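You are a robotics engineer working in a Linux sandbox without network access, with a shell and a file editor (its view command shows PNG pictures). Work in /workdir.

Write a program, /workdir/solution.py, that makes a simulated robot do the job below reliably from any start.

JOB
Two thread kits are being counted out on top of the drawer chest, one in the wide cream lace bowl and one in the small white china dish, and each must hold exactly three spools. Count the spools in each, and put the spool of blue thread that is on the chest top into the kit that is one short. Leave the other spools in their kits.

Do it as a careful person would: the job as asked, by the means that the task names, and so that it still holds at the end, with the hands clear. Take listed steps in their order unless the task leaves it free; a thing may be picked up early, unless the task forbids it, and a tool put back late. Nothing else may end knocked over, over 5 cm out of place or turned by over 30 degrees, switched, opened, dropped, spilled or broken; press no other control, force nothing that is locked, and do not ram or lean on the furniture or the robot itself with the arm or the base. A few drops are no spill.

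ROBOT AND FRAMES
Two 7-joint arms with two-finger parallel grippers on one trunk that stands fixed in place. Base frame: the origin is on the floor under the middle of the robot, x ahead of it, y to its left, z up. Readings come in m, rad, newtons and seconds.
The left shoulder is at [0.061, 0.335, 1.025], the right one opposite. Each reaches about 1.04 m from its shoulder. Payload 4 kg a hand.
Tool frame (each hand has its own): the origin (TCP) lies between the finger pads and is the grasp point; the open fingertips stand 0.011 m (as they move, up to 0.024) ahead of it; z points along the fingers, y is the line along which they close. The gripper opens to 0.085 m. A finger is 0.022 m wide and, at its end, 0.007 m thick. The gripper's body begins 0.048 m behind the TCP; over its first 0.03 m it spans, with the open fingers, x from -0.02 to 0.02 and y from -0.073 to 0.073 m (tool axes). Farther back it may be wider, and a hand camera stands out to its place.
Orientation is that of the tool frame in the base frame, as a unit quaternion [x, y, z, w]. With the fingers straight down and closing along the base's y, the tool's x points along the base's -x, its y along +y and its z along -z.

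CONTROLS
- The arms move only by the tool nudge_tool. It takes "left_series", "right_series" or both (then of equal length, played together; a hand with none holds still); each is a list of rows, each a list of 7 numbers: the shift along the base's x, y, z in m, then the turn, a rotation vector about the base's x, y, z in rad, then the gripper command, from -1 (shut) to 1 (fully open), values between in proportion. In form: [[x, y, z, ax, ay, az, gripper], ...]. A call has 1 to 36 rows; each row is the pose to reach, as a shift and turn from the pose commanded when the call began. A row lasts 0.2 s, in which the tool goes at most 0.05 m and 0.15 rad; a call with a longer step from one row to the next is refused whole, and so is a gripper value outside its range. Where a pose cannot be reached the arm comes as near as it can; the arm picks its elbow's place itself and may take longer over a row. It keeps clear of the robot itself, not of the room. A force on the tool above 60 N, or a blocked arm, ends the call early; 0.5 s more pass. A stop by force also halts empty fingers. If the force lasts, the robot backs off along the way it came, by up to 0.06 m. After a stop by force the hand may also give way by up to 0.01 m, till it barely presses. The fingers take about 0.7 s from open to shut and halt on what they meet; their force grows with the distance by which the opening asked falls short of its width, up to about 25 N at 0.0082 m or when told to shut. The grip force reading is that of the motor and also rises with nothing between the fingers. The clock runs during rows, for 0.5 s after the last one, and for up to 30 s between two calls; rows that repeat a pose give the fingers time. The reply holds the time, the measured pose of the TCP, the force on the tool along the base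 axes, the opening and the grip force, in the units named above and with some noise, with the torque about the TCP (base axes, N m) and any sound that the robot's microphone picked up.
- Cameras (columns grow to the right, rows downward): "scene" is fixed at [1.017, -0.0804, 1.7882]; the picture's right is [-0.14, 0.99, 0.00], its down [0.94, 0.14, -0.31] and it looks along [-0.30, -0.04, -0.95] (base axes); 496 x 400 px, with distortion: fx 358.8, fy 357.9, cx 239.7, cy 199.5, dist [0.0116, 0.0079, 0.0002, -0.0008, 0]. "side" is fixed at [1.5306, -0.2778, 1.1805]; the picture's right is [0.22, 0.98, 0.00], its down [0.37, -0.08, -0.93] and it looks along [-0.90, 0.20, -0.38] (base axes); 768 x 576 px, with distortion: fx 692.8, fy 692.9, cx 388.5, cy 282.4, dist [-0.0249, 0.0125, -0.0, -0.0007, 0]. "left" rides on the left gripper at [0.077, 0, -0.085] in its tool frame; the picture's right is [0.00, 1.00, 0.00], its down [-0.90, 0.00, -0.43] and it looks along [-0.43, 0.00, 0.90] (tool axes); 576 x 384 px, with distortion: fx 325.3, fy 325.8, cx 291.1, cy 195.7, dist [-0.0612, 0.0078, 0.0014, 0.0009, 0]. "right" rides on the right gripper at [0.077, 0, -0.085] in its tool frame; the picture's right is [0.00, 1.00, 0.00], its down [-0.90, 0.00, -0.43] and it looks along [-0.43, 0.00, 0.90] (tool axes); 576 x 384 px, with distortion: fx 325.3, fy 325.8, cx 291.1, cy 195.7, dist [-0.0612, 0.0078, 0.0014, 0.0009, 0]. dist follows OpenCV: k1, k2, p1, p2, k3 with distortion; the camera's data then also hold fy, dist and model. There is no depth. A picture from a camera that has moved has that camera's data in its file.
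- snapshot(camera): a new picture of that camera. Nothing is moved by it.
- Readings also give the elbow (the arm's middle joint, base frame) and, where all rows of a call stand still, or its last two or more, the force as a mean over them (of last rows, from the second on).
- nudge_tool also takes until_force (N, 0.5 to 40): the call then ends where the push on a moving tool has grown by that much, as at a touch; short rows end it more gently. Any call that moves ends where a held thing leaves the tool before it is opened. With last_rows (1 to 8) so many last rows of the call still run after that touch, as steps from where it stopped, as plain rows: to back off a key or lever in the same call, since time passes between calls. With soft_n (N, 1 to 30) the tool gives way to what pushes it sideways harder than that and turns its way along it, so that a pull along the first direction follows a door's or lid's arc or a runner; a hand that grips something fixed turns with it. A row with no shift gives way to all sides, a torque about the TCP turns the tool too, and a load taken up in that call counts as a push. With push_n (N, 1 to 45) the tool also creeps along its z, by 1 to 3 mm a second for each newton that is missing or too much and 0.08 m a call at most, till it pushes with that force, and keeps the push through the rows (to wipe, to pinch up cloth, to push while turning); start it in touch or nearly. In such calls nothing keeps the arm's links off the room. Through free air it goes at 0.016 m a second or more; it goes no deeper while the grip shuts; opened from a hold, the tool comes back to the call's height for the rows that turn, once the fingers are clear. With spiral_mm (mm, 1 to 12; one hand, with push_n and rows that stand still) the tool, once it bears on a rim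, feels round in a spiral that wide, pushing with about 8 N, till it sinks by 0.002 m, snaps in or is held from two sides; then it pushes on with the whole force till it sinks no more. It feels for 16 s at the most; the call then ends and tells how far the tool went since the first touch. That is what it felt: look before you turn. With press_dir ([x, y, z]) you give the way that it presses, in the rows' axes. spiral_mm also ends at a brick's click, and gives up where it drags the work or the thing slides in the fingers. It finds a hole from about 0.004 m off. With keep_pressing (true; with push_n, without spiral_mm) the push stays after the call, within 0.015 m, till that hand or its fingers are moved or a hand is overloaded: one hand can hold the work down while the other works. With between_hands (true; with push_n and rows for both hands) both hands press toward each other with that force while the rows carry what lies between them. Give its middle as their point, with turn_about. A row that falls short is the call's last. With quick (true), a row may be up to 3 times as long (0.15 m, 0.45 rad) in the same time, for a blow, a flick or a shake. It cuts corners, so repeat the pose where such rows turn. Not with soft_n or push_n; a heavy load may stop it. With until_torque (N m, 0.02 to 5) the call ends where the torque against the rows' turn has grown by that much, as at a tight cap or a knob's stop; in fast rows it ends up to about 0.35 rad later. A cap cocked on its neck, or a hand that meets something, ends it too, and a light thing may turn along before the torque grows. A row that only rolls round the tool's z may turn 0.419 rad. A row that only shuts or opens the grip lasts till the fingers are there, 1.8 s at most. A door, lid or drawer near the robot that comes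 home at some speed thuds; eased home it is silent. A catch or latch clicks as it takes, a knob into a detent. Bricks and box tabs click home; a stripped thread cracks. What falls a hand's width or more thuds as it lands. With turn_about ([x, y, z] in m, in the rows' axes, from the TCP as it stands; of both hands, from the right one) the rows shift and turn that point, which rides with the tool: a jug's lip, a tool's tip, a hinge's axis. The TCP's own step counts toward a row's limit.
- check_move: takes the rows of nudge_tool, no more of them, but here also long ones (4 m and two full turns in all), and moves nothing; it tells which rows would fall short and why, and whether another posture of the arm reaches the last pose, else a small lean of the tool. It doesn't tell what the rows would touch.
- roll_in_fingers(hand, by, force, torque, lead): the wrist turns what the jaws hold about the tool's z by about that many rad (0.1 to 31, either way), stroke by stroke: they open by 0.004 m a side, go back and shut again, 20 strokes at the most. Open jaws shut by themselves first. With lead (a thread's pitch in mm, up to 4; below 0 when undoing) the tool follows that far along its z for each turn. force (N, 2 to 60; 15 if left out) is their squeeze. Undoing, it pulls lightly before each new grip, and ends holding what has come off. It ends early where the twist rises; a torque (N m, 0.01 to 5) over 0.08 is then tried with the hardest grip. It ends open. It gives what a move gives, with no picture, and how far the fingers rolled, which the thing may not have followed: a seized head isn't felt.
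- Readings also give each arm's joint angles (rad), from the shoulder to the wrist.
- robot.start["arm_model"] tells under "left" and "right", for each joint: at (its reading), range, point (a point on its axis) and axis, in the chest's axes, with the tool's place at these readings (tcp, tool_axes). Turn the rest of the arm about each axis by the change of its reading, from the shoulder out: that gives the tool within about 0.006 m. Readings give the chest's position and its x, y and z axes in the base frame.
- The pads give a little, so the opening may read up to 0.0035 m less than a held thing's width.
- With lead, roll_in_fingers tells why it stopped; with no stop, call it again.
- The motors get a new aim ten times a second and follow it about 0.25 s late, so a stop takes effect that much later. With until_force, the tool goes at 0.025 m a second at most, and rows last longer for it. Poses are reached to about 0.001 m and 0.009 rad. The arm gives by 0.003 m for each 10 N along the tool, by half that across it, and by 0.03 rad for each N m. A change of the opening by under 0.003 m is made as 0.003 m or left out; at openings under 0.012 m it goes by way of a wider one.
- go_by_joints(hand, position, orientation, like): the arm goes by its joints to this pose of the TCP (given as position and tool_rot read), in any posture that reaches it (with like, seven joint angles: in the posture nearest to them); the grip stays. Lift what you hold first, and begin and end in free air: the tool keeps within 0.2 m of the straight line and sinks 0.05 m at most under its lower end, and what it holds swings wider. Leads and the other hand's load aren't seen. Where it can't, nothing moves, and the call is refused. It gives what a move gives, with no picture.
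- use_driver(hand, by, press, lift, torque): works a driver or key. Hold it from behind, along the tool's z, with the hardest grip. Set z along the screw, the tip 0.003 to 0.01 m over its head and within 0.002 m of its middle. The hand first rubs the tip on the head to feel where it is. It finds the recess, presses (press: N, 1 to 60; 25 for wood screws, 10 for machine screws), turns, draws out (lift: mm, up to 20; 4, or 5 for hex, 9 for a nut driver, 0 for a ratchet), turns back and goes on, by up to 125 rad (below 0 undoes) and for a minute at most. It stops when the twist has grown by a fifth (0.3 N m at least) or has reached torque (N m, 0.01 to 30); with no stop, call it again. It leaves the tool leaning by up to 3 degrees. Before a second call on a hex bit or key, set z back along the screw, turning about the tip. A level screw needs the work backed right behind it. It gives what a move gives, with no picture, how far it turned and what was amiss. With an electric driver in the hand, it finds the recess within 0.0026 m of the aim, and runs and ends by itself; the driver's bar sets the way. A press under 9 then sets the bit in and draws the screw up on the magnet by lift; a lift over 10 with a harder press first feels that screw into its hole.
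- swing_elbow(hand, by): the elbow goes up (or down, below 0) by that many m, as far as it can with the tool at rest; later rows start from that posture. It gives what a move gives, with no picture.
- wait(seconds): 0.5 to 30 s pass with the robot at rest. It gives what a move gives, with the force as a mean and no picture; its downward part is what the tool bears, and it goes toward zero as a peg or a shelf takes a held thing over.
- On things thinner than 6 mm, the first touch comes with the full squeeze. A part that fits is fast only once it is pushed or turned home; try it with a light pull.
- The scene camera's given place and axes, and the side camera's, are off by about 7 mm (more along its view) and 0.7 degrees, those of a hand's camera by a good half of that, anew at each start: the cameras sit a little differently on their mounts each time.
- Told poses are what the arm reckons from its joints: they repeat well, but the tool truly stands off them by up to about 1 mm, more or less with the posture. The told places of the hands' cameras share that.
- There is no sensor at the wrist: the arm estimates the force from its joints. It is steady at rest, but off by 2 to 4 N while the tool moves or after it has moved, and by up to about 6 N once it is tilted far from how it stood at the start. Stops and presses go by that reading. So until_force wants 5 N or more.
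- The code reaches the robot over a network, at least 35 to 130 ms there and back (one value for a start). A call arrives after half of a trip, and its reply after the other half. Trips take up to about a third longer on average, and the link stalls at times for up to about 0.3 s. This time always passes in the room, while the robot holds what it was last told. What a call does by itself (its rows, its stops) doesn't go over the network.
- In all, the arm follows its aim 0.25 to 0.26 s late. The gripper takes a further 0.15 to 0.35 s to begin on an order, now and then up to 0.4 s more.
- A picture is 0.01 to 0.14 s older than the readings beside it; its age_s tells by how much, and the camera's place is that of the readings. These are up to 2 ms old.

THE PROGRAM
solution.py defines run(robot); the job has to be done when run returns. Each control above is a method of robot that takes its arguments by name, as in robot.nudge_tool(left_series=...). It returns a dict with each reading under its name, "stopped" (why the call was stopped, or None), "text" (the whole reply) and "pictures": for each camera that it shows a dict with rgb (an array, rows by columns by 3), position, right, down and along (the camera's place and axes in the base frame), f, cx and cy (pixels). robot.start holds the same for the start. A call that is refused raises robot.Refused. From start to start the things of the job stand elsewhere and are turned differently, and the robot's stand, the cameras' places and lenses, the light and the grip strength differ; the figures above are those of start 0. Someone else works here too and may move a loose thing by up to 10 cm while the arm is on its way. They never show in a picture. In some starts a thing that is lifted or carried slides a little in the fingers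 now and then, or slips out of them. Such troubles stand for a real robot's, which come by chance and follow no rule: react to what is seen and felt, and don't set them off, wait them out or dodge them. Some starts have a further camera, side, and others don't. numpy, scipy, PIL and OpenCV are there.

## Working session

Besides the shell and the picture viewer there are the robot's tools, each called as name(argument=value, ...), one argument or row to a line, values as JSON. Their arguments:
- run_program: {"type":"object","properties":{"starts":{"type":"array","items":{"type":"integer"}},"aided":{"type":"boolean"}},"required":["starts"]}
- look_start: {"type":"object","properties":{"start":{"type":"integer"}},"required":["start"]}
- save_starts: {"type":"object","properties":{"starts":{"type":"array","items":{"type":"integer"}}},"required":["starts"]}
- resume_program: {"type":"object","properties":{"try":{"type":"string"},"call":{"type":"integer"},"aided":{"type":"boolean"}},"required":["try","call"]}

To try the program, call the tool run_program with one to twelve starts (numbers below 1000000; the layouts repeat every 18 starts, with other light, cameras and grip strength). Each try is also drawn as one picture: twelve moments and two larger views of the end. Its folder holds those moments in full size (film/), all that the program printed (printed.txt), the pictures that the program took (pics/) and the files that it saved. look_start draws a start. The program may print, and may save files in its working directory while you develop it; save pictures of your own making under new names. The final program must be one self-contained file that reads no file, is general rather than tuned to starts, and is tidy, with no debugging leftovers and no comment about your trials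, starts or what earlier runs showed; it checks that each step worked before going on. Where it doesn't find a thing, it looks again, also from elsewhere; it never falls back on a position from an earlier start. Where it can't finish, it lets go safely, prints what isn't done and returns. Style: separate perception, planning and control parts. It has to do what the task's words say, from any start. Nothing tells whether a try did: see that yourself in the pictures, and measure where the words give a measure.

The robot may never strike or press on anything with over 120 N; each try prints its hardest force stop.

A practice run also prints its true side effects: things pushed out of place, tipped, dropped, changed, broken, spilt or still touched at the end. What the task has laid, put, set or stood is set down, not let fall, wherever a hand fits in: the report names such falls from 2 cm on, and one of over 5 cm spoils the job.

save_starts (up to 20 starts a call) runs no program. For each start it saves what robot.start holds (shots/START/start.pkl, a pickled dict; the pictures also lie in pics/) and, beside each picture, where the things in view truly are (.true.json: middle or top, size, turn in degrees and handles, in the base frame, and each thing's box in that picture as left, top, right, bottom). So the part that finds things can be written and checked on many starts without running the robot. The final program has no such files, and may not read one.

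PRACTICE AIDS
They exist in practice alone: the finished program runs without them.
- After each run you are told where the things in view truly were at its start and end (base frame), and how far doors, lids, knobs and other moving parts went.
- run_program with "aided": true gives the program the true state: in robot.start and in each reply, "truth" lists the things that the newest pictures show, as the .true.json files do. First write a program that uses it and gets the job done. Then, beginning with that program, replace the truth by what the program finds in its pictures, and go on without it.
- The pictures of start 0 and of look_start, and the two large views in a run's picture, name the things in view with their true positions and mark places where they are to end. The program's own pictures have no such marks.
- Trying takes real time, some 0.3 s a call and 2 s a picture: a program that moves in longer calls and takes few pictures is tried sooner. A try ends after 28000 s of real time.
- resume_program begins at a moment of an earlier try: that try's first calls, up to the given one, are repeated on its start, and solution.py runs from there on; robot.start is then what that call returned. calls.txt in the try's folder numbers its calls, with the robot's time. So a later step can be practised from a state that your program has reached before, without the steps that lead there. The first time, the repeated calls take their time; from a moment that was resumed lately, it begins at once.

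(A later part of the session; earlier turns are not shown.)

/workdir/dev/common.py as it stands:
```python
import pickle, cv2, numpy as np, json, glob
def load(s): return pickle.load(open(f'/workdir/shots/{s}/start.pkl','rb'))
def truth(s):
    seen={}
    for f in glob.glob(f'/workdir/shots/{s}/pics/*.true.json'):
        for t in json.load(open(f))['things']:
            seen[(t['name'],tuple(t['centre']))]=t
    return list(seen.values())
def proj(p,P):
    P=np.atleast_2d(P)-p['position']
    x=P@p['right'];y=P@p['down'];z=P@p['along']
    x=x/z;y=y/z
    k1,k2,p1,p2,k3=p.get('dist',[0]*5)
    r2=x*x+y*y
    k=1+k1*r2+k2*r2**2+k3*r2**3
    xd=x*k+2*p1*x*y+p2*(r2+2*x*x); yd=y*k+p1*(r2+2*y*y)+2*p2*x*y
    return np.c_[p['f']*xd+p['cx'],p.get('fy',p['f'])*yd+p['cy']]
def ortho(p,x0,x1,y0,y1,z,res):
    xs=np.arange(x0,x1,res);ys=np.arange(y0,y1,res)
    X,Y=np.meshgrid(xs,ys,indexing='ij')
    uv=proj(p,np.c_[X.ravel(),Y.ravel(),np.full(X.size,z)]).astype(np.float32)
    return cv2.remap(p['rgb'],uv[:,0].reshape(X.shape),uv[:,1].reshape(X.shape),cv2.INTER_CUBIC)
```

```bash
cd /workdir; cp solution.py dev/explore.py; cat > dev/perc.py <<'E'
import cv2
import numpy as np
from scipy import ndimage, optimize

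SPOOL_RADIUS = 0.015
SPOOL_HEIGHT = 0.054
BORE_RADIUS = 0.0042
UP = np.array([0.0, 0.0, 1.0])

class View:
    def __init__(self, picture):
        self.rgb = np.asarray(picture["rgb"], np.float32)
        self.position = np.array(picture["position"], float)
        self.axes = np.array([picture["right"], picture["down"], picture["along"]], float)
        self.focal = np.array([picture["f"], picture.get("fy", picture["f"])], float)
        self.centre = np.array([picture["cx"], picture["cy"]], float)
        self.dist = np.array(picture.get("dist", np.zeros(5)), float)

    def project(self, points):
        local = (points - self.position) @ self.axes.T
        depth = np.maximum(local[..., 2], 1e-3)
        x, y = np.clip(local[..., 0] / depth, -1.5, 1.5), np.clip(local[..., 1] / depth, -1.5, 1.5)
        k1, k2, p1, p2, k3 = self.dist
        r2 = x * x + y * y
        gain = 1 + r2 * (k1 + r2 * (k2 + r2 * k3))
        bent = np.stack([x * gain + 2 * p1 * x * y + p2 * (r2 + 2 * x * x),
                         y * gain + 2 * p2 * x * y + p1 * (r2 + 2 * y * y)], -1)
        return bent * self.focal + self.centre

    def sample(self, points, image=None):
        image = self.rgb if image is None else image
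        pixels = self.project(points).astype(np.float32)
        inside = np.all((pixels >= 0) & (pixels <= np.array(image.shape[1::-1]) - 1), -1)
        return cv2.remap(image, pixels, None, cv2.INTER_LINEAR, borderMode=cv2.BORDER_REPLICATE), inside

def grid(middle, half, step):
    ticks = np.arange(-half, half + step / 2, step)
    x, y = np.meshgrid(ticks, ticks, indexing="ij")
    return np.stack([x, y, 0 * x], -1) + middle

def rings(middle, radii, count, heights=0.0):
    angles = np.arange(count) * 2 * np.pi / count
    r = np.asarray(radii)[:, None]
    z = np.broadcast_to(np.reshape(heights, (-1, 1)), (len(r), count))
    return np.stack([r * np.cos(angles), r * np.sin(angles), z], -1) + middle

def ring_mean(image, step, inner, outer):
    n = int(np.ceil(outer / step))
    r = np.hypot(*np.mgrid[-n:n + 1, -n:n + 1]) * step
    kernel = ((r >= inner) & (r <= outer)).astype(np.float32)
    return cv2.filter2D(image, -1, kernel / kernel.sum())

def end_candidates(view, middle, half, step=0.0015):
    points = grid(middle, half, step)
    rgb, inside = view.sample(points)
    pale = rgb.min(-1)
    face = ring_mean(pale, step, 0.007, 0.012)
    spread = np.sqrt(np.maximum(ring_mean(pale ** 2, step, 0.007, 0.012) - face ** 2, 0))
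    bore = ring_mean(rgb.max(-1), step, 0, 0.003)
    score = (ring_mean(rgb.max(-1), step, 0.007, 0.012) - bore) / (spread + 0.05 * face + 1) * inside
    peaks = (score == ndimage.maximum_filter(score, 11)) & (score > 0.8)
    return points[peaks], score[peaks], face[peaks]/np.percentile(pale[inside],90), spread[peaks]/face[peaks], bore[peaks]/face[peaks], (ring_mean(rgb.max(-1), step, 0.007, 0.012)/face)[peaks]
E
cat >> dev/common.py <<'E'
def true_tops(s):
    T=truth(s); b=np.array([t for t in T if t['name']=='lace bowl'][0]['centre']); b[2]=0
    blue=min([t['centre'] for t in T if t['name']=='thread spool'])
    rel=[(-0.003,0.033,0.817),(0.036,-0.005,0.817),(-0.138,-0.180,0.823),(-0.128,-0.149,0.823),(-0.105,-0.171,0.822)]
    return b+[0,0,0.76], np.array([np.array(blue)+[0,0,0.027]]+[b+r for r in rel])
E
```

```text
(no output)
```

```bash
cd /workdir; cat > dev/t1.py <<'E'
import sys; sys.path.insert(0,'dev')
from common import *; from perc import *
np.set_printoptions(precision=2,suppress=True,linewidth=200)
for s in range(38):
    d=load(s); v=View(d['pictures']['scene']); b,T=true_tops(s)
    P,sc,face,spread,bore,sat=end_candidates(v,np.array([0.7,0,0.817]),0.55)
    D=np.linalg.norm(P[:,None,:2]-T[None,:,:2],axis=-1)
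    off=(P[D.argmin(0)]-T)[:,:2]; m=np.median(off,0)
    D=np.linalg.norm(P[:,None,:2]-T[None,:,:2]-m,axis=-1)
    i=D.argmin(0); ok=D.min(0)<0.006
    rest=np.setdiff1d(np.arange(len(P)),i[ok]); rest=rest[face[rest]>0.6]; rest=rest[np.argsort(-sc[rest])][:4]
    print(s,(m*1000).round(),sc[i]*ok,'face',face[i].min().round(2),'sat',sat[i].max().round(2),'| false',sc[rest],face[rest],(P[rest[0]]-b)[:2] if len(rest) else '')
E
python3 dev/t1.py
```

```text
0 [6. 2.] [0.   1.14 0.   1.34 0.   1.14] face 0.56 sat 1.21 | false [11.1  10.24  9.65  9.31] [1.09 1.05 1.04 1.12] [0.01 0.02]
1 [1. 1.] [ 9.94 11.96 10.79 10.76 10.49 10.56] face 0.99 sat 1.11 | false [3.23 2.99 2.49 2.27] [0.64 0.84 0.61 0.66] [-0.14  0.21]
2 [ 4. -4.] [7.76 6.92 7.53 6.99 6.79 7.68] face 1.0 sat 1.04 | false [3.1  3.05 2.77 2.61] [0.94 0.81 0.82 0.66] [0.02 0.48]
3 [8. 1.] [5.16 7.09 6.68 6.61 6.99 5.56] face 0.99 sat 1.06 | false [2.76 2.73 2.61 2.51] [0.84 0.82 0.62 0.9 ] [-0.24 -0.06]
4 [1. 0.] [0. 0. 0. 0. 0. 0.] face 0.68 sat 1.17 | false [8.03 7.9  7.47 7.24] [1.06 1.06 1.02 1.08] [-0.01  0.04]
5 [-7.  5.] [7.41 9.68 9.89 7.63 8.83 8.7 ] face 0.94 sat 1.07 | false [2.58 2.57 2.53 2.37] [0.83 0.62 0.86 0.71] [-0.4   0.12]
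6 [1. 7.] [0. 0. 0. 0. 0. 0.] face 0.79 sat 1.24 | false [9.08 8.45 8.34 8.28] [1.06 1.09 1.07 1.07] [0.05 0.  ]
7 [1. 2.] [0.   0.81 0.   1.11 0.   0.  ] face 0.32 sat 1.28 | false [10.2  10.05  9.4   9.13] [1.09 1.09 1.12 1.04] [ 0.05 -0.02]
8 [-6.  6.] [5.13 8.25 8.48 6.77 7.33 7.57] face 0.98 sat 1.17 | false [2.95 2.54 2.49 2.39] [0.83 0.78 0.88 0.65] [-0.26 -0.06]
9 [ 4. -7.] [0.   9.6  9.97 7.1  6.85 8.27] face 1.03 sat 1.1 | false [7.1  2.9  2.86 2.75] [1.03 0.95 0.88 0.63] [-0.35  0.  ]
10 [-7. -5.] [7.97 9.02 9.22 8.06 7.94 8.59] face 1.1 sat 1.07 | false [2.93 2.77 2.67 2.43] [0.89 0.86 0.63 0.67] [-0.27 -0.05]
11 [9. 3.] [10.09 10.12 10.3   9.72  9.87  9.99] face 1.01 sat 1.05 | false [2.65 2.42 2.31 2.2 ] [0.85 0.8  0.74 0.63] [-0.26 -0.08]
12 [ 2. -0.] [0. 0. 0. 0. 0. 0.] face 0.89 sat 1.14 | false [8.7  8.56 7.76 7.56] [1.06 1.08 1.08 1.02] [ 0.05 -0.01]
13 [-2. -4.] [0.   0.   0.   0.83 1.13 1.24] face 0.62 sat 1.42 | false [8.77 8.31 7.96 7.86] [1.09 1.09 1.07 1.07] [-0.13 -0.17]
14 [0. 9.] [1.12 0.   1.85 1.09 1.4  0.  ] face 0.54 sat 1.29 | false [10.36  9.44  9.01  8.67] [1.05 1.05 1.04 1.06] [-0.02  0.05]
15 [-10.  -2.] [10.88 10.45  0.    8.22  9.13  9.06] face 1.01 sat 1.12 | false [10.9   2.62  2.43  2.39] [1.05 0.85 1.19 0.84] [ 0.02 -0.01]
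16 [ 2. -3.] [0.   0.   9.69 0.   0.   0.  ] face 0.62 sat 1.03 | false [9.62 9.21 8.95 8.83] [1.14 1.12 1.04 1.1 ] [-0.13 -0.18]
17 [11. -7.] [5.79 7.39 7.53 6.78 7.   7.53] face 1.05 sat 1.07 | false [3.18 2.61 2.53 2.51] [0.85 0.69 0.61 0.85] [0.02 0.5 ]
18 [5. 8.] [5.24 5.2  6.45 5.6  5.   5.17] face 1.0 sat 1.04 | false [2.59 2.55 2.32 2.25] [0.82 0.89 0.61 0.62] [-0.4   0.12]
19 [-3.  4.] [0. 0. 0. 0. 0. 0.] face 0.92 sat 1.14 | false [7.55 7.02 6.9  6.84] [1.03 0.92 1.03 1.05] [0.03 0.01]
20 [ 1. -4.] [5.75 9.13 8.77 8.88 8.27 8.32] face 1.04 sat 1.03 | false [2.77 2.74 2.71 2.68] [0.84 0.91 0.88 0.62] [-0.25 -0.06]
21 [-6.  2.] [5.14 5.83 7.4  7.72 5.49 6.36] face 1.02 sat 1.28 | false [2.97 2.83 2.79 2.73] [0.81 0.92 0.83 0.85] [0.01 0.49]
22 [-8. -2.] [ 8.22  8.96 10.18  8.75  7.54  9.35] face 0.99 sat 1.12 | false [3.19 2.95 2.53 2.33] [0.61 0.82 0.79 0.89] [-0.15  0.2 ]
23 [ 5. -1.] [4.97 6.85 7.06 6.72 6.66 5.96] face 1.02 sat 1.04 | false [2.59 2.58 2.47 2.42] [0.86 0.63 0.84 0.89] [-0.39  0.11]
24 [4. 4.] [0.98 0.   1.29 1.08 1.12 0.87] face 0.52 sat 1.28 | false [11.05 10.75  9.1   9.08] [1.05 1.1  1.09 1.08] [-0.01  0.04]
25 [-2. -3.] [10.37 11.42 11.06 10.96 10.43 11.05] face 1.0 sat 1.08 | false [3.33 2.89 2.83 2.68] [0.63 0.87 0.81 0.67] [-0.14  0.2 ]
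26 [3. 3.] [7.67 8.44 8.89 8.09 7.97 7.12] face 0.93 sat 1.03 | false [2.93 2.37 2.13 2.04] [0.85 0.79 0.9  0.96] [-0.26 -0.04]
27 [-8. -5.] [4.39 6.4  6.32 5.56 5.25 4.65] face 1.04 sat 1.07 | false [2.68 2.51 2.5  2.48] [0.64 0.64 0.86 0.91] [-0.32  0.24]
28 [-3.  5.] [0.   0.88 0.   1.14 0.   1.29] face 0.73 sat 1.05 | false [11.44 10.57  9.88  9.31] [1.11 1.13 1.11 1.12] [-0.    0.02]
29 [-2. -5.] [0. 0. 0. 0. 0. 0.] face 1.01 sat 1.07 | false [9.93 9.56 9.38 9.36] [1.05 1.08 1.01 1.1 ] [-0.15 -0.19]
30 [ 5. -1.] [5.83 7.76 7.   6.6  6.7  5.95] face 0.9 sat 1.03 | false [3.03 2.45 2.4  2.23] [0.8  0.76 0.64 0.89] [-0.4   0.11]
31 [-1. -4.] [0. 0. 0. 0. 0. 0.] face 0.96 sat 1.12 | false [7.98 7.67 7.5  6.76] [1.06 1.06 1.1  1.08] [-0.01  0.03]
32 [ 0. -3.] [0. 0. 0. 0. 0. 0.] face 0.73 sat 1.09 | false [9.71 9.68 9.24 9.2 ] [1.18 1.08 1.09 1.14] [ 0.04 -0.02]
33 [-8. -7.] [5.7  8.22 6.66 8.64 6.57 6.4 ] face 1.02 sat 1.04 | false [2.89 2.71 2.62 2.53] [0.8  0.61 0.83 0.86] [-0.26 -0.07]
34 [-4. -3.] [ 6.58 11.59  0.    8.88  8.37  9.17] face 1.05 sat 1.12 | false [9.67 3.07 2.84 2.6 ] [1.07 0.88 0.81 0.72] [ 0.02 -0.01]
35 [-1. -2.] [8.7  9.74 9.3  9.23 8.96 9.33] face 1.03 sat 1.14 | false [3.4  3.24 2.76 2.76] [0.61 1.01 0.83 0.62] [-0.14  0.2 ]
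36 [ 1. -7.] [0.   0.81 0.   0.   1.02 1.04] face 0.63 sat 1.39 | false [6.62 6.59 6.51 6.48] [1.05 1.03 1.09 1.09] [-0.28 -0.05]
37 [ 5. -6.] [7.38 0.   8.05 0.   8.72 0.  ] face 1.03 sat 1.03 | false [8.56 7.82 7.78 2.64] [1.07 1.1  1.09 0.83] [0.01 0.02]
```

```bash
cd /workdir; python3 - <<'E'
s=open('dev/perc.py').read()
s=s[:s.index('def ring_mean')]
s+='''
BOWL_RADIUS, BOWL_FLOOR, BOWL_HEIGHT, BOWL_PANELS = 0.108, 0.046, 0.037, 8
DISH_RADIUS, DISH_HEIGHT = 0.059, 0.038

def ring_filter(image, step, radius, width, order=0):
    n = int(np.ceil((radius + width) / step)) + 1
    x, y = np.mgrid[-n:n + 1, -n:n + 1] * step
    weight = np.clip((width / 2 - np.abs(np.hypot(x, y) - radius)) / step + 0.5, 0, 1)
    kernel = weight / weight.sum() * np.exp(1j * order * np.arctan2(y, x))
    real = cv2.filter2D(image, -1, kernel.real.astype(np.float32))
    return real + 1j * cv2.filter2D(image, -1, kernel.imag.astype(np.float32)) if order else real


def roundness(rgb, step, radii, blur, weak=0.03):
    smooth = np.log(cv2.GaussianBlur(rgb, (0, 0), blur) + 15)
    along_x, along_y = np.gradient(smooth, axis=(0, 1))
    slope = (along_x + 1j * along_y) * blur
    edges = (slope ** 2).mean(-1) / ((np.abs(slope) ** 2).mean(-1) + weak ** 2)
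    re, im = edges.real.astype(np.float32), edges.imag.astype(np.float32)
    return np.stack([ring_filter(re, step, r, step, 2).real + ring_filter(im, step, r, step, 2).imag for r in radii])


def spot_spool_ends(view, middle, half, least=3.0):
    step = 0.0015
    points = grid(middle, half, step)
    rgb, inside = view.sample(points)
    pale, bright = rgb.min(-1), rgb.max(-1)
    face = ring_filter(pale, step, 0.0095, 0.005)
    spread = np.sqrt(np.maximum(ring_filter(pale ** 2, step, 0.0095, 0.005) - face ** 2, 0))
    score = inside * (face - ring_filter(bright, step, 0.0015, 0.003)) / (spread + 0.05 * face + 1)
    peaks = (score == ndimage.maximum_filter(score, 11)) & (score > least)
    order = np.argsort(-score[peaks])
    return points[peaks][order], score[peaks][order]


def fit_spool_end(view, guess, slack=0.003):
    step = 0.0004
    radii = SPOOL_RADIUS * np.arange(0.80, 1.21, 0.02)
    points = grid(guess, radii[-1] + slack + 0.003, step)
    rgb, inside = view.sample(points)
    pixel = np.linalg.norm(guess - view.position) / view.focal[0]
    score = roundness(rgb, step, radii, max(1.0, 0.7 * pixel / step))
    score *= np.linalg.norm(points - guess, axis=-1) <= slack
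    k, i, j = np.unravel_index(np.argmax(score), score.shape)
    centre, radius, quality = points[i, j], radii[k], score[k, i, j]
    angles = np.arange(72) * 2 * np.pi / 72
    out = np.c_[np.cos(angles), np.sin(angles)]
    offsets = np.linspace(-2.5, 2.5, 26) * max(pixel, step)
    colours, _ = view.sample(rings(centre, radius + offsets, 72))
    change = ndimage.gaussian_filter1d(colours, 1.5, axis=0, order=1, mode='nearest')
    strength = np.linalg.norm(change, axis=-1)
    weight = np.maximum(strength - 0.6 * strength.max(0), 0) + 1e-6
    edge = radius + (weight * offsets[:, None]).sum(0) / weight.sum(0)
    trust = np.minimum(strength.max(0) / np.median(strength.max(0)), 1)
    fit = optimize.least_squares(lambda p: trust * (out @ p[:2] + p[2] - edge), [0, 0, radius], loss='cauchy', f_scale=0.3 * pixel).x
    centre = centre + np.r_[fit[:2], 0]
    return view.position + (centre - view.position) * SPOOL_RADIUS / fit[2], quality
'''
open('dev/perc.py','w').write(s)
E
cat > dev/t2.py <<'E'
import sys,time; sys.path.insert(0,'dev')
from common import *; from perc import *
np.set_printoptions(precision=1,suppress=True,linewidth=200)
for s in [1,2,3,4,8]:
    log=pickle.load(open(f'runs/003_start{s}/log.pkl','rb'))
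    for l in log:
        if l['cam']!='right' or l['tag'] in ('mid','low','shut','back','near'): continue
        v=View(l['pic']); T=np.array([t['centre'] for t in l['truth'] if t['name']=='thread spool'])+[0,0,0.027]
        from scipy.spatial.transform import Rotation as Rot
        R=Rot.from_quat(l['read']['right_tool_rot']); tcp=np.array(l['read']['right_position'])
        t0=time.time()
        if l['tag'] in('lift','down'): P=[tcp+[0,0,0.019]]; sc=[0]; sl=0.009
        else:
            m=v.position+v.axes[2]*(0.817-v.position[2])/v.axes[2][2]
            P,sc=spot_spool_ends(v,m,0.2,2.0); sl=0.003
        o=[]
        for p,c in zip(P,sc):
            q,ql=fit_spool_end(v,p,sl); k=np.linalg.norm(T-q,axis=1).argmin()
            if np.linalg.norm(T[k]-q)<0.025: o.append(f'{c:.0f}/{ql:.2f}{R.inv().apply(q-T[k])*1000}')
            else: o.append(f'X{c:.1f}/{ql:.2f}')
        print(s,l['tag'],' '.join(o))
E
python3 dev/t2.py
```

```text
1 dish 11/0.91[-0.9  6.4  3.6] 11/0.96[-1.6  6.8  2.6] 10/0.91[-1.4  8.2  8.9] X2.3/0.09
1 bowl 11/0.83[ 0.6  8.2 -0.5] 10/0.81[-1.5  7.5 -2.2]
1 far 11/0.60[-1.9  7.4  4.2] X2.1/0.03
1 pre 11/0.54[-1.4  7.   2.7]
1 at 7/0.79[-1.1  7.   1.6]
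1 lift 0/0.61[-1.1  6.3  1.6]
1 down 0/0.84[-2.8  6.4 -0.3]
1 end 11/0.81[-1.2  7.7 -4.1] 10/0.95[-0.3  6.8 -0.2] 10/0.88[-0.6  8.8  0.1]
2 dish 11/0.88[-5.1 -1.1  3.4] 10/0.95[-5.6 -0.4  4.7] 10/0.92[-6.7  0.3 14.3] 10/0.40[-6.2  3.9  0.7] 9/0.51[-4.6 -3.3  3.1] X2.9/0.12
2 bowl 11/0.78[-5.8 -2.2 -1.6] 10/0.82[-4.  -0.1 -1.7]
2 far 11/0.65[-6.7 -1.8  6.6] 10/0.71[-5.3 -3.9  0.9] X2.1/0.17
2 pre 10/0.64[-5.4 -1.7  4.1]
2 at 6/0.79[-6.3 -1.1  5. ]
2 lift 0/0.67[-5.7 -0.8  5.1]
2 down 0/0.86[-5.2 -1.   5.1]
2 end 11/0.80[-5.8 -3.8 -4.9] 10/0.90[-4.8 -3.6  0.1] 10/0.84[-4.3 -0.5  0.4]
3 dish 11/0.92[ 0.7 -2.3  1.1] 11/0.96[ 0.3 -1.  -0.6] 11/0.91[ 0.3 -0.9  7. ] X2.7/0.11
3 bowl 11/0.77[ 0.2 -1.6 -9.4] 11/0.82[ 2.  -0.1 -5.3] X2.2/0.16
3 far 11/0.47[-1.2 -2.3  3.3]
3 pre 11/0.46[ 0.2 -1.7  0.5]
3 at 8/0.79[-0.  -1.8 -1.4]
3 lift 0/0.64[ 0.1 -1.9 -2.7]
3 down 0/0.92[ 0.1 -1.7 -1.7]
3 end 11/0.79[ 0.7 -0.9 -9. ] 11/0.92[ 1.4 -1.1 -3.6] 11/0.87[ 1.4  1.2 -4.6]
4 dish 10/0.96[ 2.1 -2.8  3.4] 10/0.94[ 1.4 -3.6  4.4] 10/0.92[ 2.3 -2.1 10.8] X2.2/0.07
4 bowl 10/0.85[ 2.9 -1.9 -2.6] 10/0.82[ 2.7 -3.7 -8.4]
4 far 11/0.47[-1.2 -1.2  7.1] X2.1/0.20 X2.0/-0.00
4 pre 11/0.43[-0.5 -1.2  4.8]
4 at 8/0.72[ 0.8 -1.5  2.3]
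4 lift 0/0.63[ 0.3 -1.   2. ]
4 down 0/0.92[ 1.4 -2.7  1.2]
4 end 10/0.89[ 2.3 -1.5 -1.4] 10/0.84[ 2.3 -3.2 -6.1] 10/0.93[ 2.8 -3.5 -0.8]
8 dish 11/0.96[-2.6  4.1 -0.1] 10/0.91[-2.7  3.   0.7] 10/0.91[-3.   3.5  6.6] X4.9/0.38 X2.5/0.09
8 bowl 10/0.81[ -1.9   2.8 -12.7] 10/0.84[-1.4  4.5 -5.9]
8 far 11/0.52[-3.4  1.5  2.3]
8 pre 11/0.48[-2.9  1.2  0.1]
8 at 7/0.76[-3.2  1.4 -1.2]
8 lift 0/0.66[-3.9  1.5 -1.8]
8 down 0/0.85[-4.9  2.5 -2.1]
8 end 11/0.92[-2.2  3.1 -4.2] 10/0.83[-2.7  3.7 -8.1] 10/0.86[-2.1  5.2 -5.9]
```

```bash
cd /workdir; cat > dev/t3.py <<'E'
import sys,time; sys.path.insert(0,'dev')
from common import *; from perc import *
from scipy.spatial.transform import Rotation as Rot
ims=[]
for s in [1,2,3,8]:
    log=pickle.load(open(f'runs/003_start{s}/log.pkl','rb'))
    L=[l for l in log if l['tag'] in('dish','bowl','far','pre')]
    im=np.max([l['pic']['rgb'] for l in L],0)
    l=L[1]; v=View(l['pic']); R=Rot.from_quat(l['read']['right_tool_rot']); tcp=np.array(l['read']['right_position'])
    print(R.inv().apply(v.position-tcp), R.inv().apply(v.axes).round(3), l['read']['right_opening'])
    im=(255*(im/255.)**0.6).astype(np.uint8)[:,:,::-1]
    big=cv2.resize(im,None,fx=3,fy=3,interpolation=cv2.INTER_CUBIC)
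    for sg in(-1,1):
        P=np.array([[-.011,.0425,-.02],[-.011,.0425,.011],[.011,.0425,.011],[.011,.0495,.011],[.011,.0495,-.02]])*[1,sg,1]
        uv=(v.project(tcp+R.apply(P))+0.5)*3
        cv2.polylines(big,[uv.astype(np.int32)],False,(0,255,255),1)
    ims.append(big[220*3:370*3,50*3:530*3])
cv2.imwrite('dev/m.png',np.vstack(ims))
E
python3 dev/t3.py
```

```text
[ 0.07648186 -0.00028434 -0.0845937 ] [[-0.001  1.    -0.001]
 [-0.904 -0.001 -0.428]
 [-0.428  0.     0.904]] 0.0852
[ 0.07604967 -0.00147576 -0.08503952] [[-0.001  1.     0.005]
 [-0.904  0.001 -0.428]
 [-0.428 -0.005  0.904]] 0.0853
[ 0.07648717 -0.00038013 -0.08480883] [[ 0.002  1.    -0.   ]
 [-0.903  0.002 -0.429]
 [-0.429  0.001  0.904]] 0.0853
[ 0.07609861 -0.00054846 -0.08491561] [[-0.001  1.     0.002]
 [-0.903 -0.    -0.429]
 [-0.429 -0.002  0.903]] 0.0851
```

View /workdir/dev/m.png

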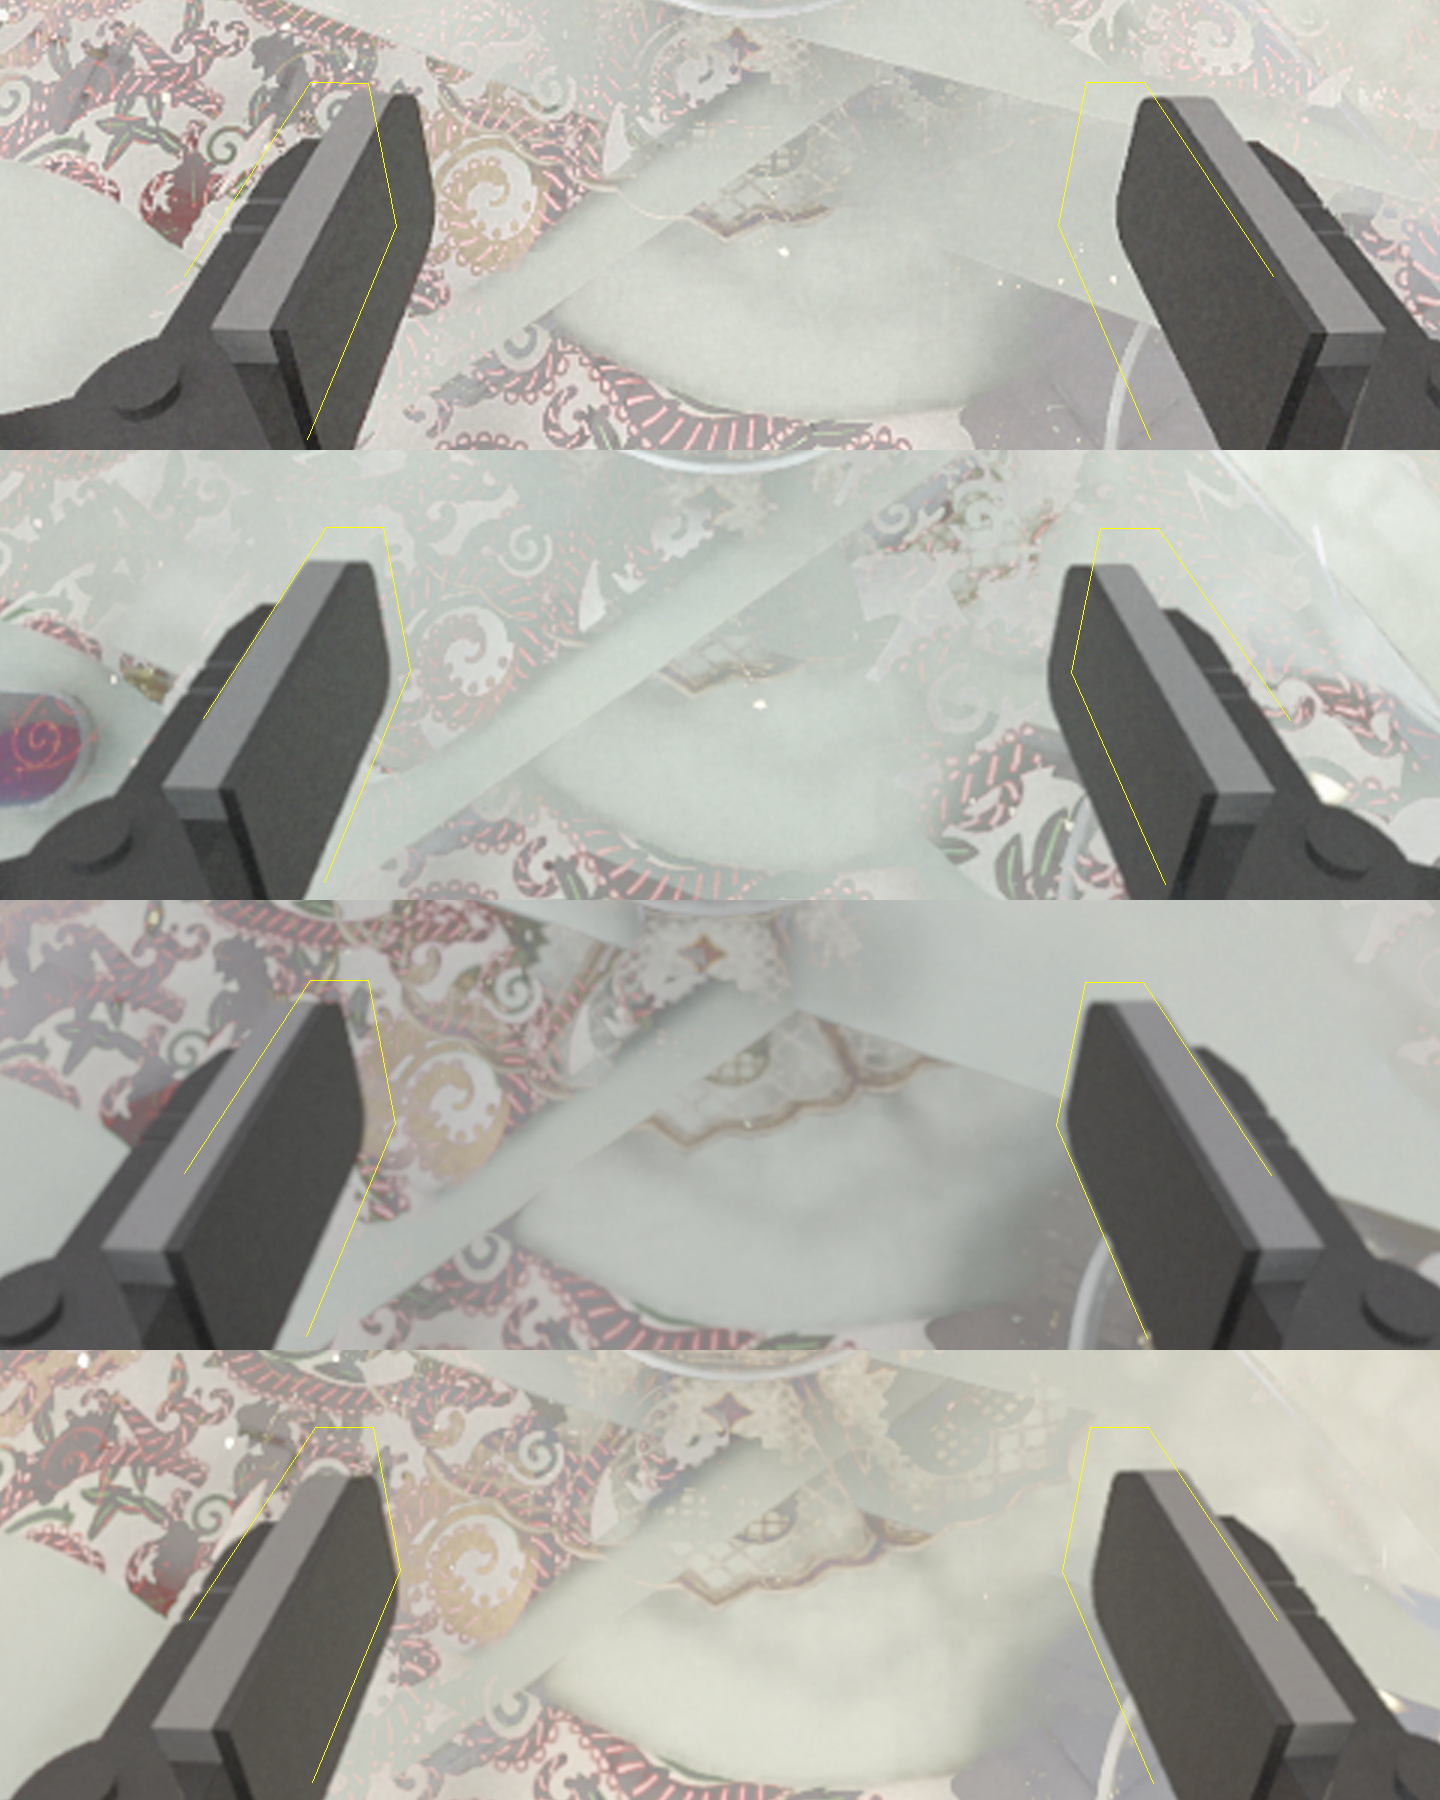

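```bash
cd /workdir; cat >> dev/perc.py <<'E'

FINGER_HALF_WIDTH, FINGER_TIP, FULL_OPENING = 0.011, 0.011, 0.085

def finger_outline():
    """Points on the open fingers' outline in the tool frame, and the way out of the finger at each."""
    w, y, tip = FINGER_HALF_WIDTH, FULL_OPENING / 2, FINGER_TIP
    edges = [([-w, y, -0.018], [-w, y, tip - 0.004], [-1, 0, 0]),
             ([-w + 0.003, y, tip], [w - 0.003, y, tip], [0, 0, 1]),
             ([w, y + 0.001, tip], [w, y + 0.006, tip], [0, 0, 1])]
    points = np.concatenate([np.linspace(a, b, 8) for a, b, _ in edges])
    outward = np.repeat([n for _, _, n in edges], 8, axis=0)
    return np.concatenate([points, points * [1, -1, 1]]), np.concatenate([outward, outward])

def mount_error(view_in_tool, brightest):
    points, outward = finger_outline()
    def contrast(shifts, gap):
        p = points - np.reshape(shifts, (-1, 1, 3))
        outside, _ = view_in_tool.sample(p + gap * outward, brightest)
        inside, _ = view_in_tool.sample(p - gap * outward, brightest)
        return ((outside - inside) / (np.maximum(outside, inside) + 5)).mean(-1)
    best = np.zeros(3)
    for step, gap in ((0.001, 0.002), (0.0003, 0.001), (0.0001,0.0008)):
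        shifts = best + np.mgrid[-11:12, -11:12, -11:12].reshape(3, -1).T * step
        scores = contrast(shifts, gap)
        best = shifts[np.argmax(scores)]
    return best, scores.max()

def bore_centre(view, guess):
    c=np.array(guess)
    for it in range(3):
        radii=np.linspace(0.001,0.009,33)
        colours,_=view.sample(rings(c,radii,48))
        g=colours.mean(-1); face=np.median(g[-5:])
        dark=np.clip((0.85*face-g)/(0.25*face),0,1)
        P=rings(np.zeros(3),radii,48); w=dark*radii[:,None]
        c=c+(P*w[...,None]).sum((0,1))/w.sum()
    return c
E
cat > dev/t4.py <<'E'
import sys,time; sys.path.insert(0,'dev')
from common import *; from perc import *
from scipy.spatial.transform import Rotation as Rot
np.set_printoptions(precision=1,suppress=True,linewidth=200)
for s in [1,2,3,4,8]:
    log=pickle.load(open(f'runs/003_start{s}/log.pkl','rb')); d=load(s)
    v0=View(d['pictures']['right']); R=Rot.from_quat(d['right_tool_rot'])
    v0.position=R.inv().apply(v0.position-d['right_position']); v0.axes=R.inv().apply(v0.axes)
    L=[l for l in log if l['tag'] in('dish','bowl','far')]
    im=np.max([l['pic']['rgb'].max(-1) for l in L],0).astype(np.float32)
    sh,q=mount_error(v0,im); print(s,v0.position*1000,'shift',sh*1000,round(q,2), mount_error(v0,L[0]['pic']['rgb'].max(-1).astype(np.float32))[0]*1000)
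    rays={}
    for l in log:
        if l['cam']!='right' or l['tag'] not in ('dish','bowl','far','pre','at'): continue
        v=View(l['pic']); T=np.array([t['centre'] for t in l['truth'] if t['name']=='thread spool'])+[0,0,0.027]
        R=Rot.from_quat(l['read']['right_tool_rot']); v.position=v.position+R.apply(sh)
        m=v.position+v.axes[2]*(0.817-v.position[2])/v.axes[2][2]
        P,sc=spot_spool_ends(v,m,0.2,5.0); o=[]
        for p in P:
            k=np.linalg.norm(T-p,axis=1).argmin(); c=bore_centre(v,p); dvec=c-v.position
            c=v.position+dvec*(T[k,2]-v.position[2])/dvec[2]; q,ql=fit_spool_end(v,c)
            o.append(f'{(c-T[k])[:2]*1000} sz{(q-T[k])[2]*1000:.1f}'); rays.setdefault(tuple(T[k].round(3)),[]).append((v.position,dvec/np.linalg.norm(dvec),l['tag']))
        print('   ',l['tag'],' '.join(o))
    for T,r in rays.items():
        r=[x for x in r if x[2]!='at']
        if len(r)<2: continue
        A=sum(np.eye(3)-np.outer(d,d) for o,d,_ in r); b=sum((np.eye(3)-np.outer(d,d))@o for o,d,_ in r)
        print('    tri',[x[2] for x in r],(np.linalg.solve(A,b)-T)*1000,'angle',np.degrees(np.arccos(r[0][1]@r[-1][1])).round())
E
python3 dev/t4.py
```

```text
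1 [ 76.4  -0.4 -84.6] shift [-1.3 -6.   2. ] 0.44 [-1.4 -6.   1.8]
    dish [-0.1 -0.8] sz-5.6 [-0.8 -0.6] sz-5.3 [ 0.2 -1.5] sz-9.6
    bowl [-2.8 -2.2] sz-2.0 [ 0.9 -2.6] sz-1.4
    far [ 0.9 -1.1] sz-6.8
    pre [ 0.6 -0.6] sz-4.5
    at [0.8 0.2] sz-4.2
    tri ['far', 'pre'] [-2.1 -5.4 11.1] angle 3.0
2 [ 76.5  -0.6 -84.5] shift [ 2.9  1.3 -0.9] 0.4 [ 2.9  1.3 -0.9]
    dish [-0.9 -1. ] sz-4.6 [-0.8 -0.6] sz-3.3 [-0.6 -1.2] sz-12.2 [0.  0.9] sz-1.5
    bowl [-3.9 -0.1] sz4.3 [-0.9 -1.8] sz0.8
    far [-1.  -0.6] sz-7.0 [-3.2 -0.4] sz-1.6
    pre [-0.6 -0.1] sz-4.2
    at [0.2 0.1] sz-5.1
    tri ['dish', 'far'] [-0.  -0.6 -2.6] angle 23.0
    tri ['dish', 'far', 'pre'] [-0.5 -0.1  0.1] angle 24.0
3 [ 76.1  -0.3 -84.6] shift [-2.8  1.4  5. ] 0.39 [-2.9  1.5  4.9]
    dish [-0.4  0.3] sz-5.7 [-1.  -0.5] sz-4.9 [ 0.  -0.1] sz-10.3
    bowl [-0.4 -1.6] sz-0.3 [-3.8 -0.8] sz1.1
    far [-1.1  0. ] sz-9.0
    pre [-0.2  0. ] sz-5.6
    at [-0.2  0.4] sz-4.5
    tri ['far', 'pre'] [ 1.   3.2 -7.4] angle 3.0
4 [ 76.3  -0.1 -84.9] shift [-2.   0.4  1.4] 0.43 [-2.1  0.4  1.4]
    dish [1.5 2.7] sz-3.3 [0.8 3. ] sz-4.6 [2.9 2.5] sz-8.2
    bowl [0.6 1.9] sz1.6 [-0.7  2.5] sz4.4
    far [-0.4  0.8] sz-8.4
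    pre [-0.5  0.7] sz-6.5
    at [-0.3  1.7] sz-3.2
    tri ['far', 'pre'] [-0.5  0.8 -0. ] angle 4.0
8 [ 76.5  -0.3 -84.8] shift [-0.2 -2.3  5.1] 0.42 [-0.1 -2.3  5.1]
    dish [-0.7 -1.2] sz-6.2 [-0.6 -1.7] sz-5.5 [-0.3 -0.7] sz-10.6
    bowl [-3.3 -1.7] sz3.2 [-0.9 -2.7] sz-0.1
    far [-1.  0.] sz-8.0
    pre [-1.2  0.2] sz-5.8
    at [-0.9  0.5] sz-5.2
    tri ['far', 'pre'] [-2.1 -1.7  4.5] angle 2.0
```

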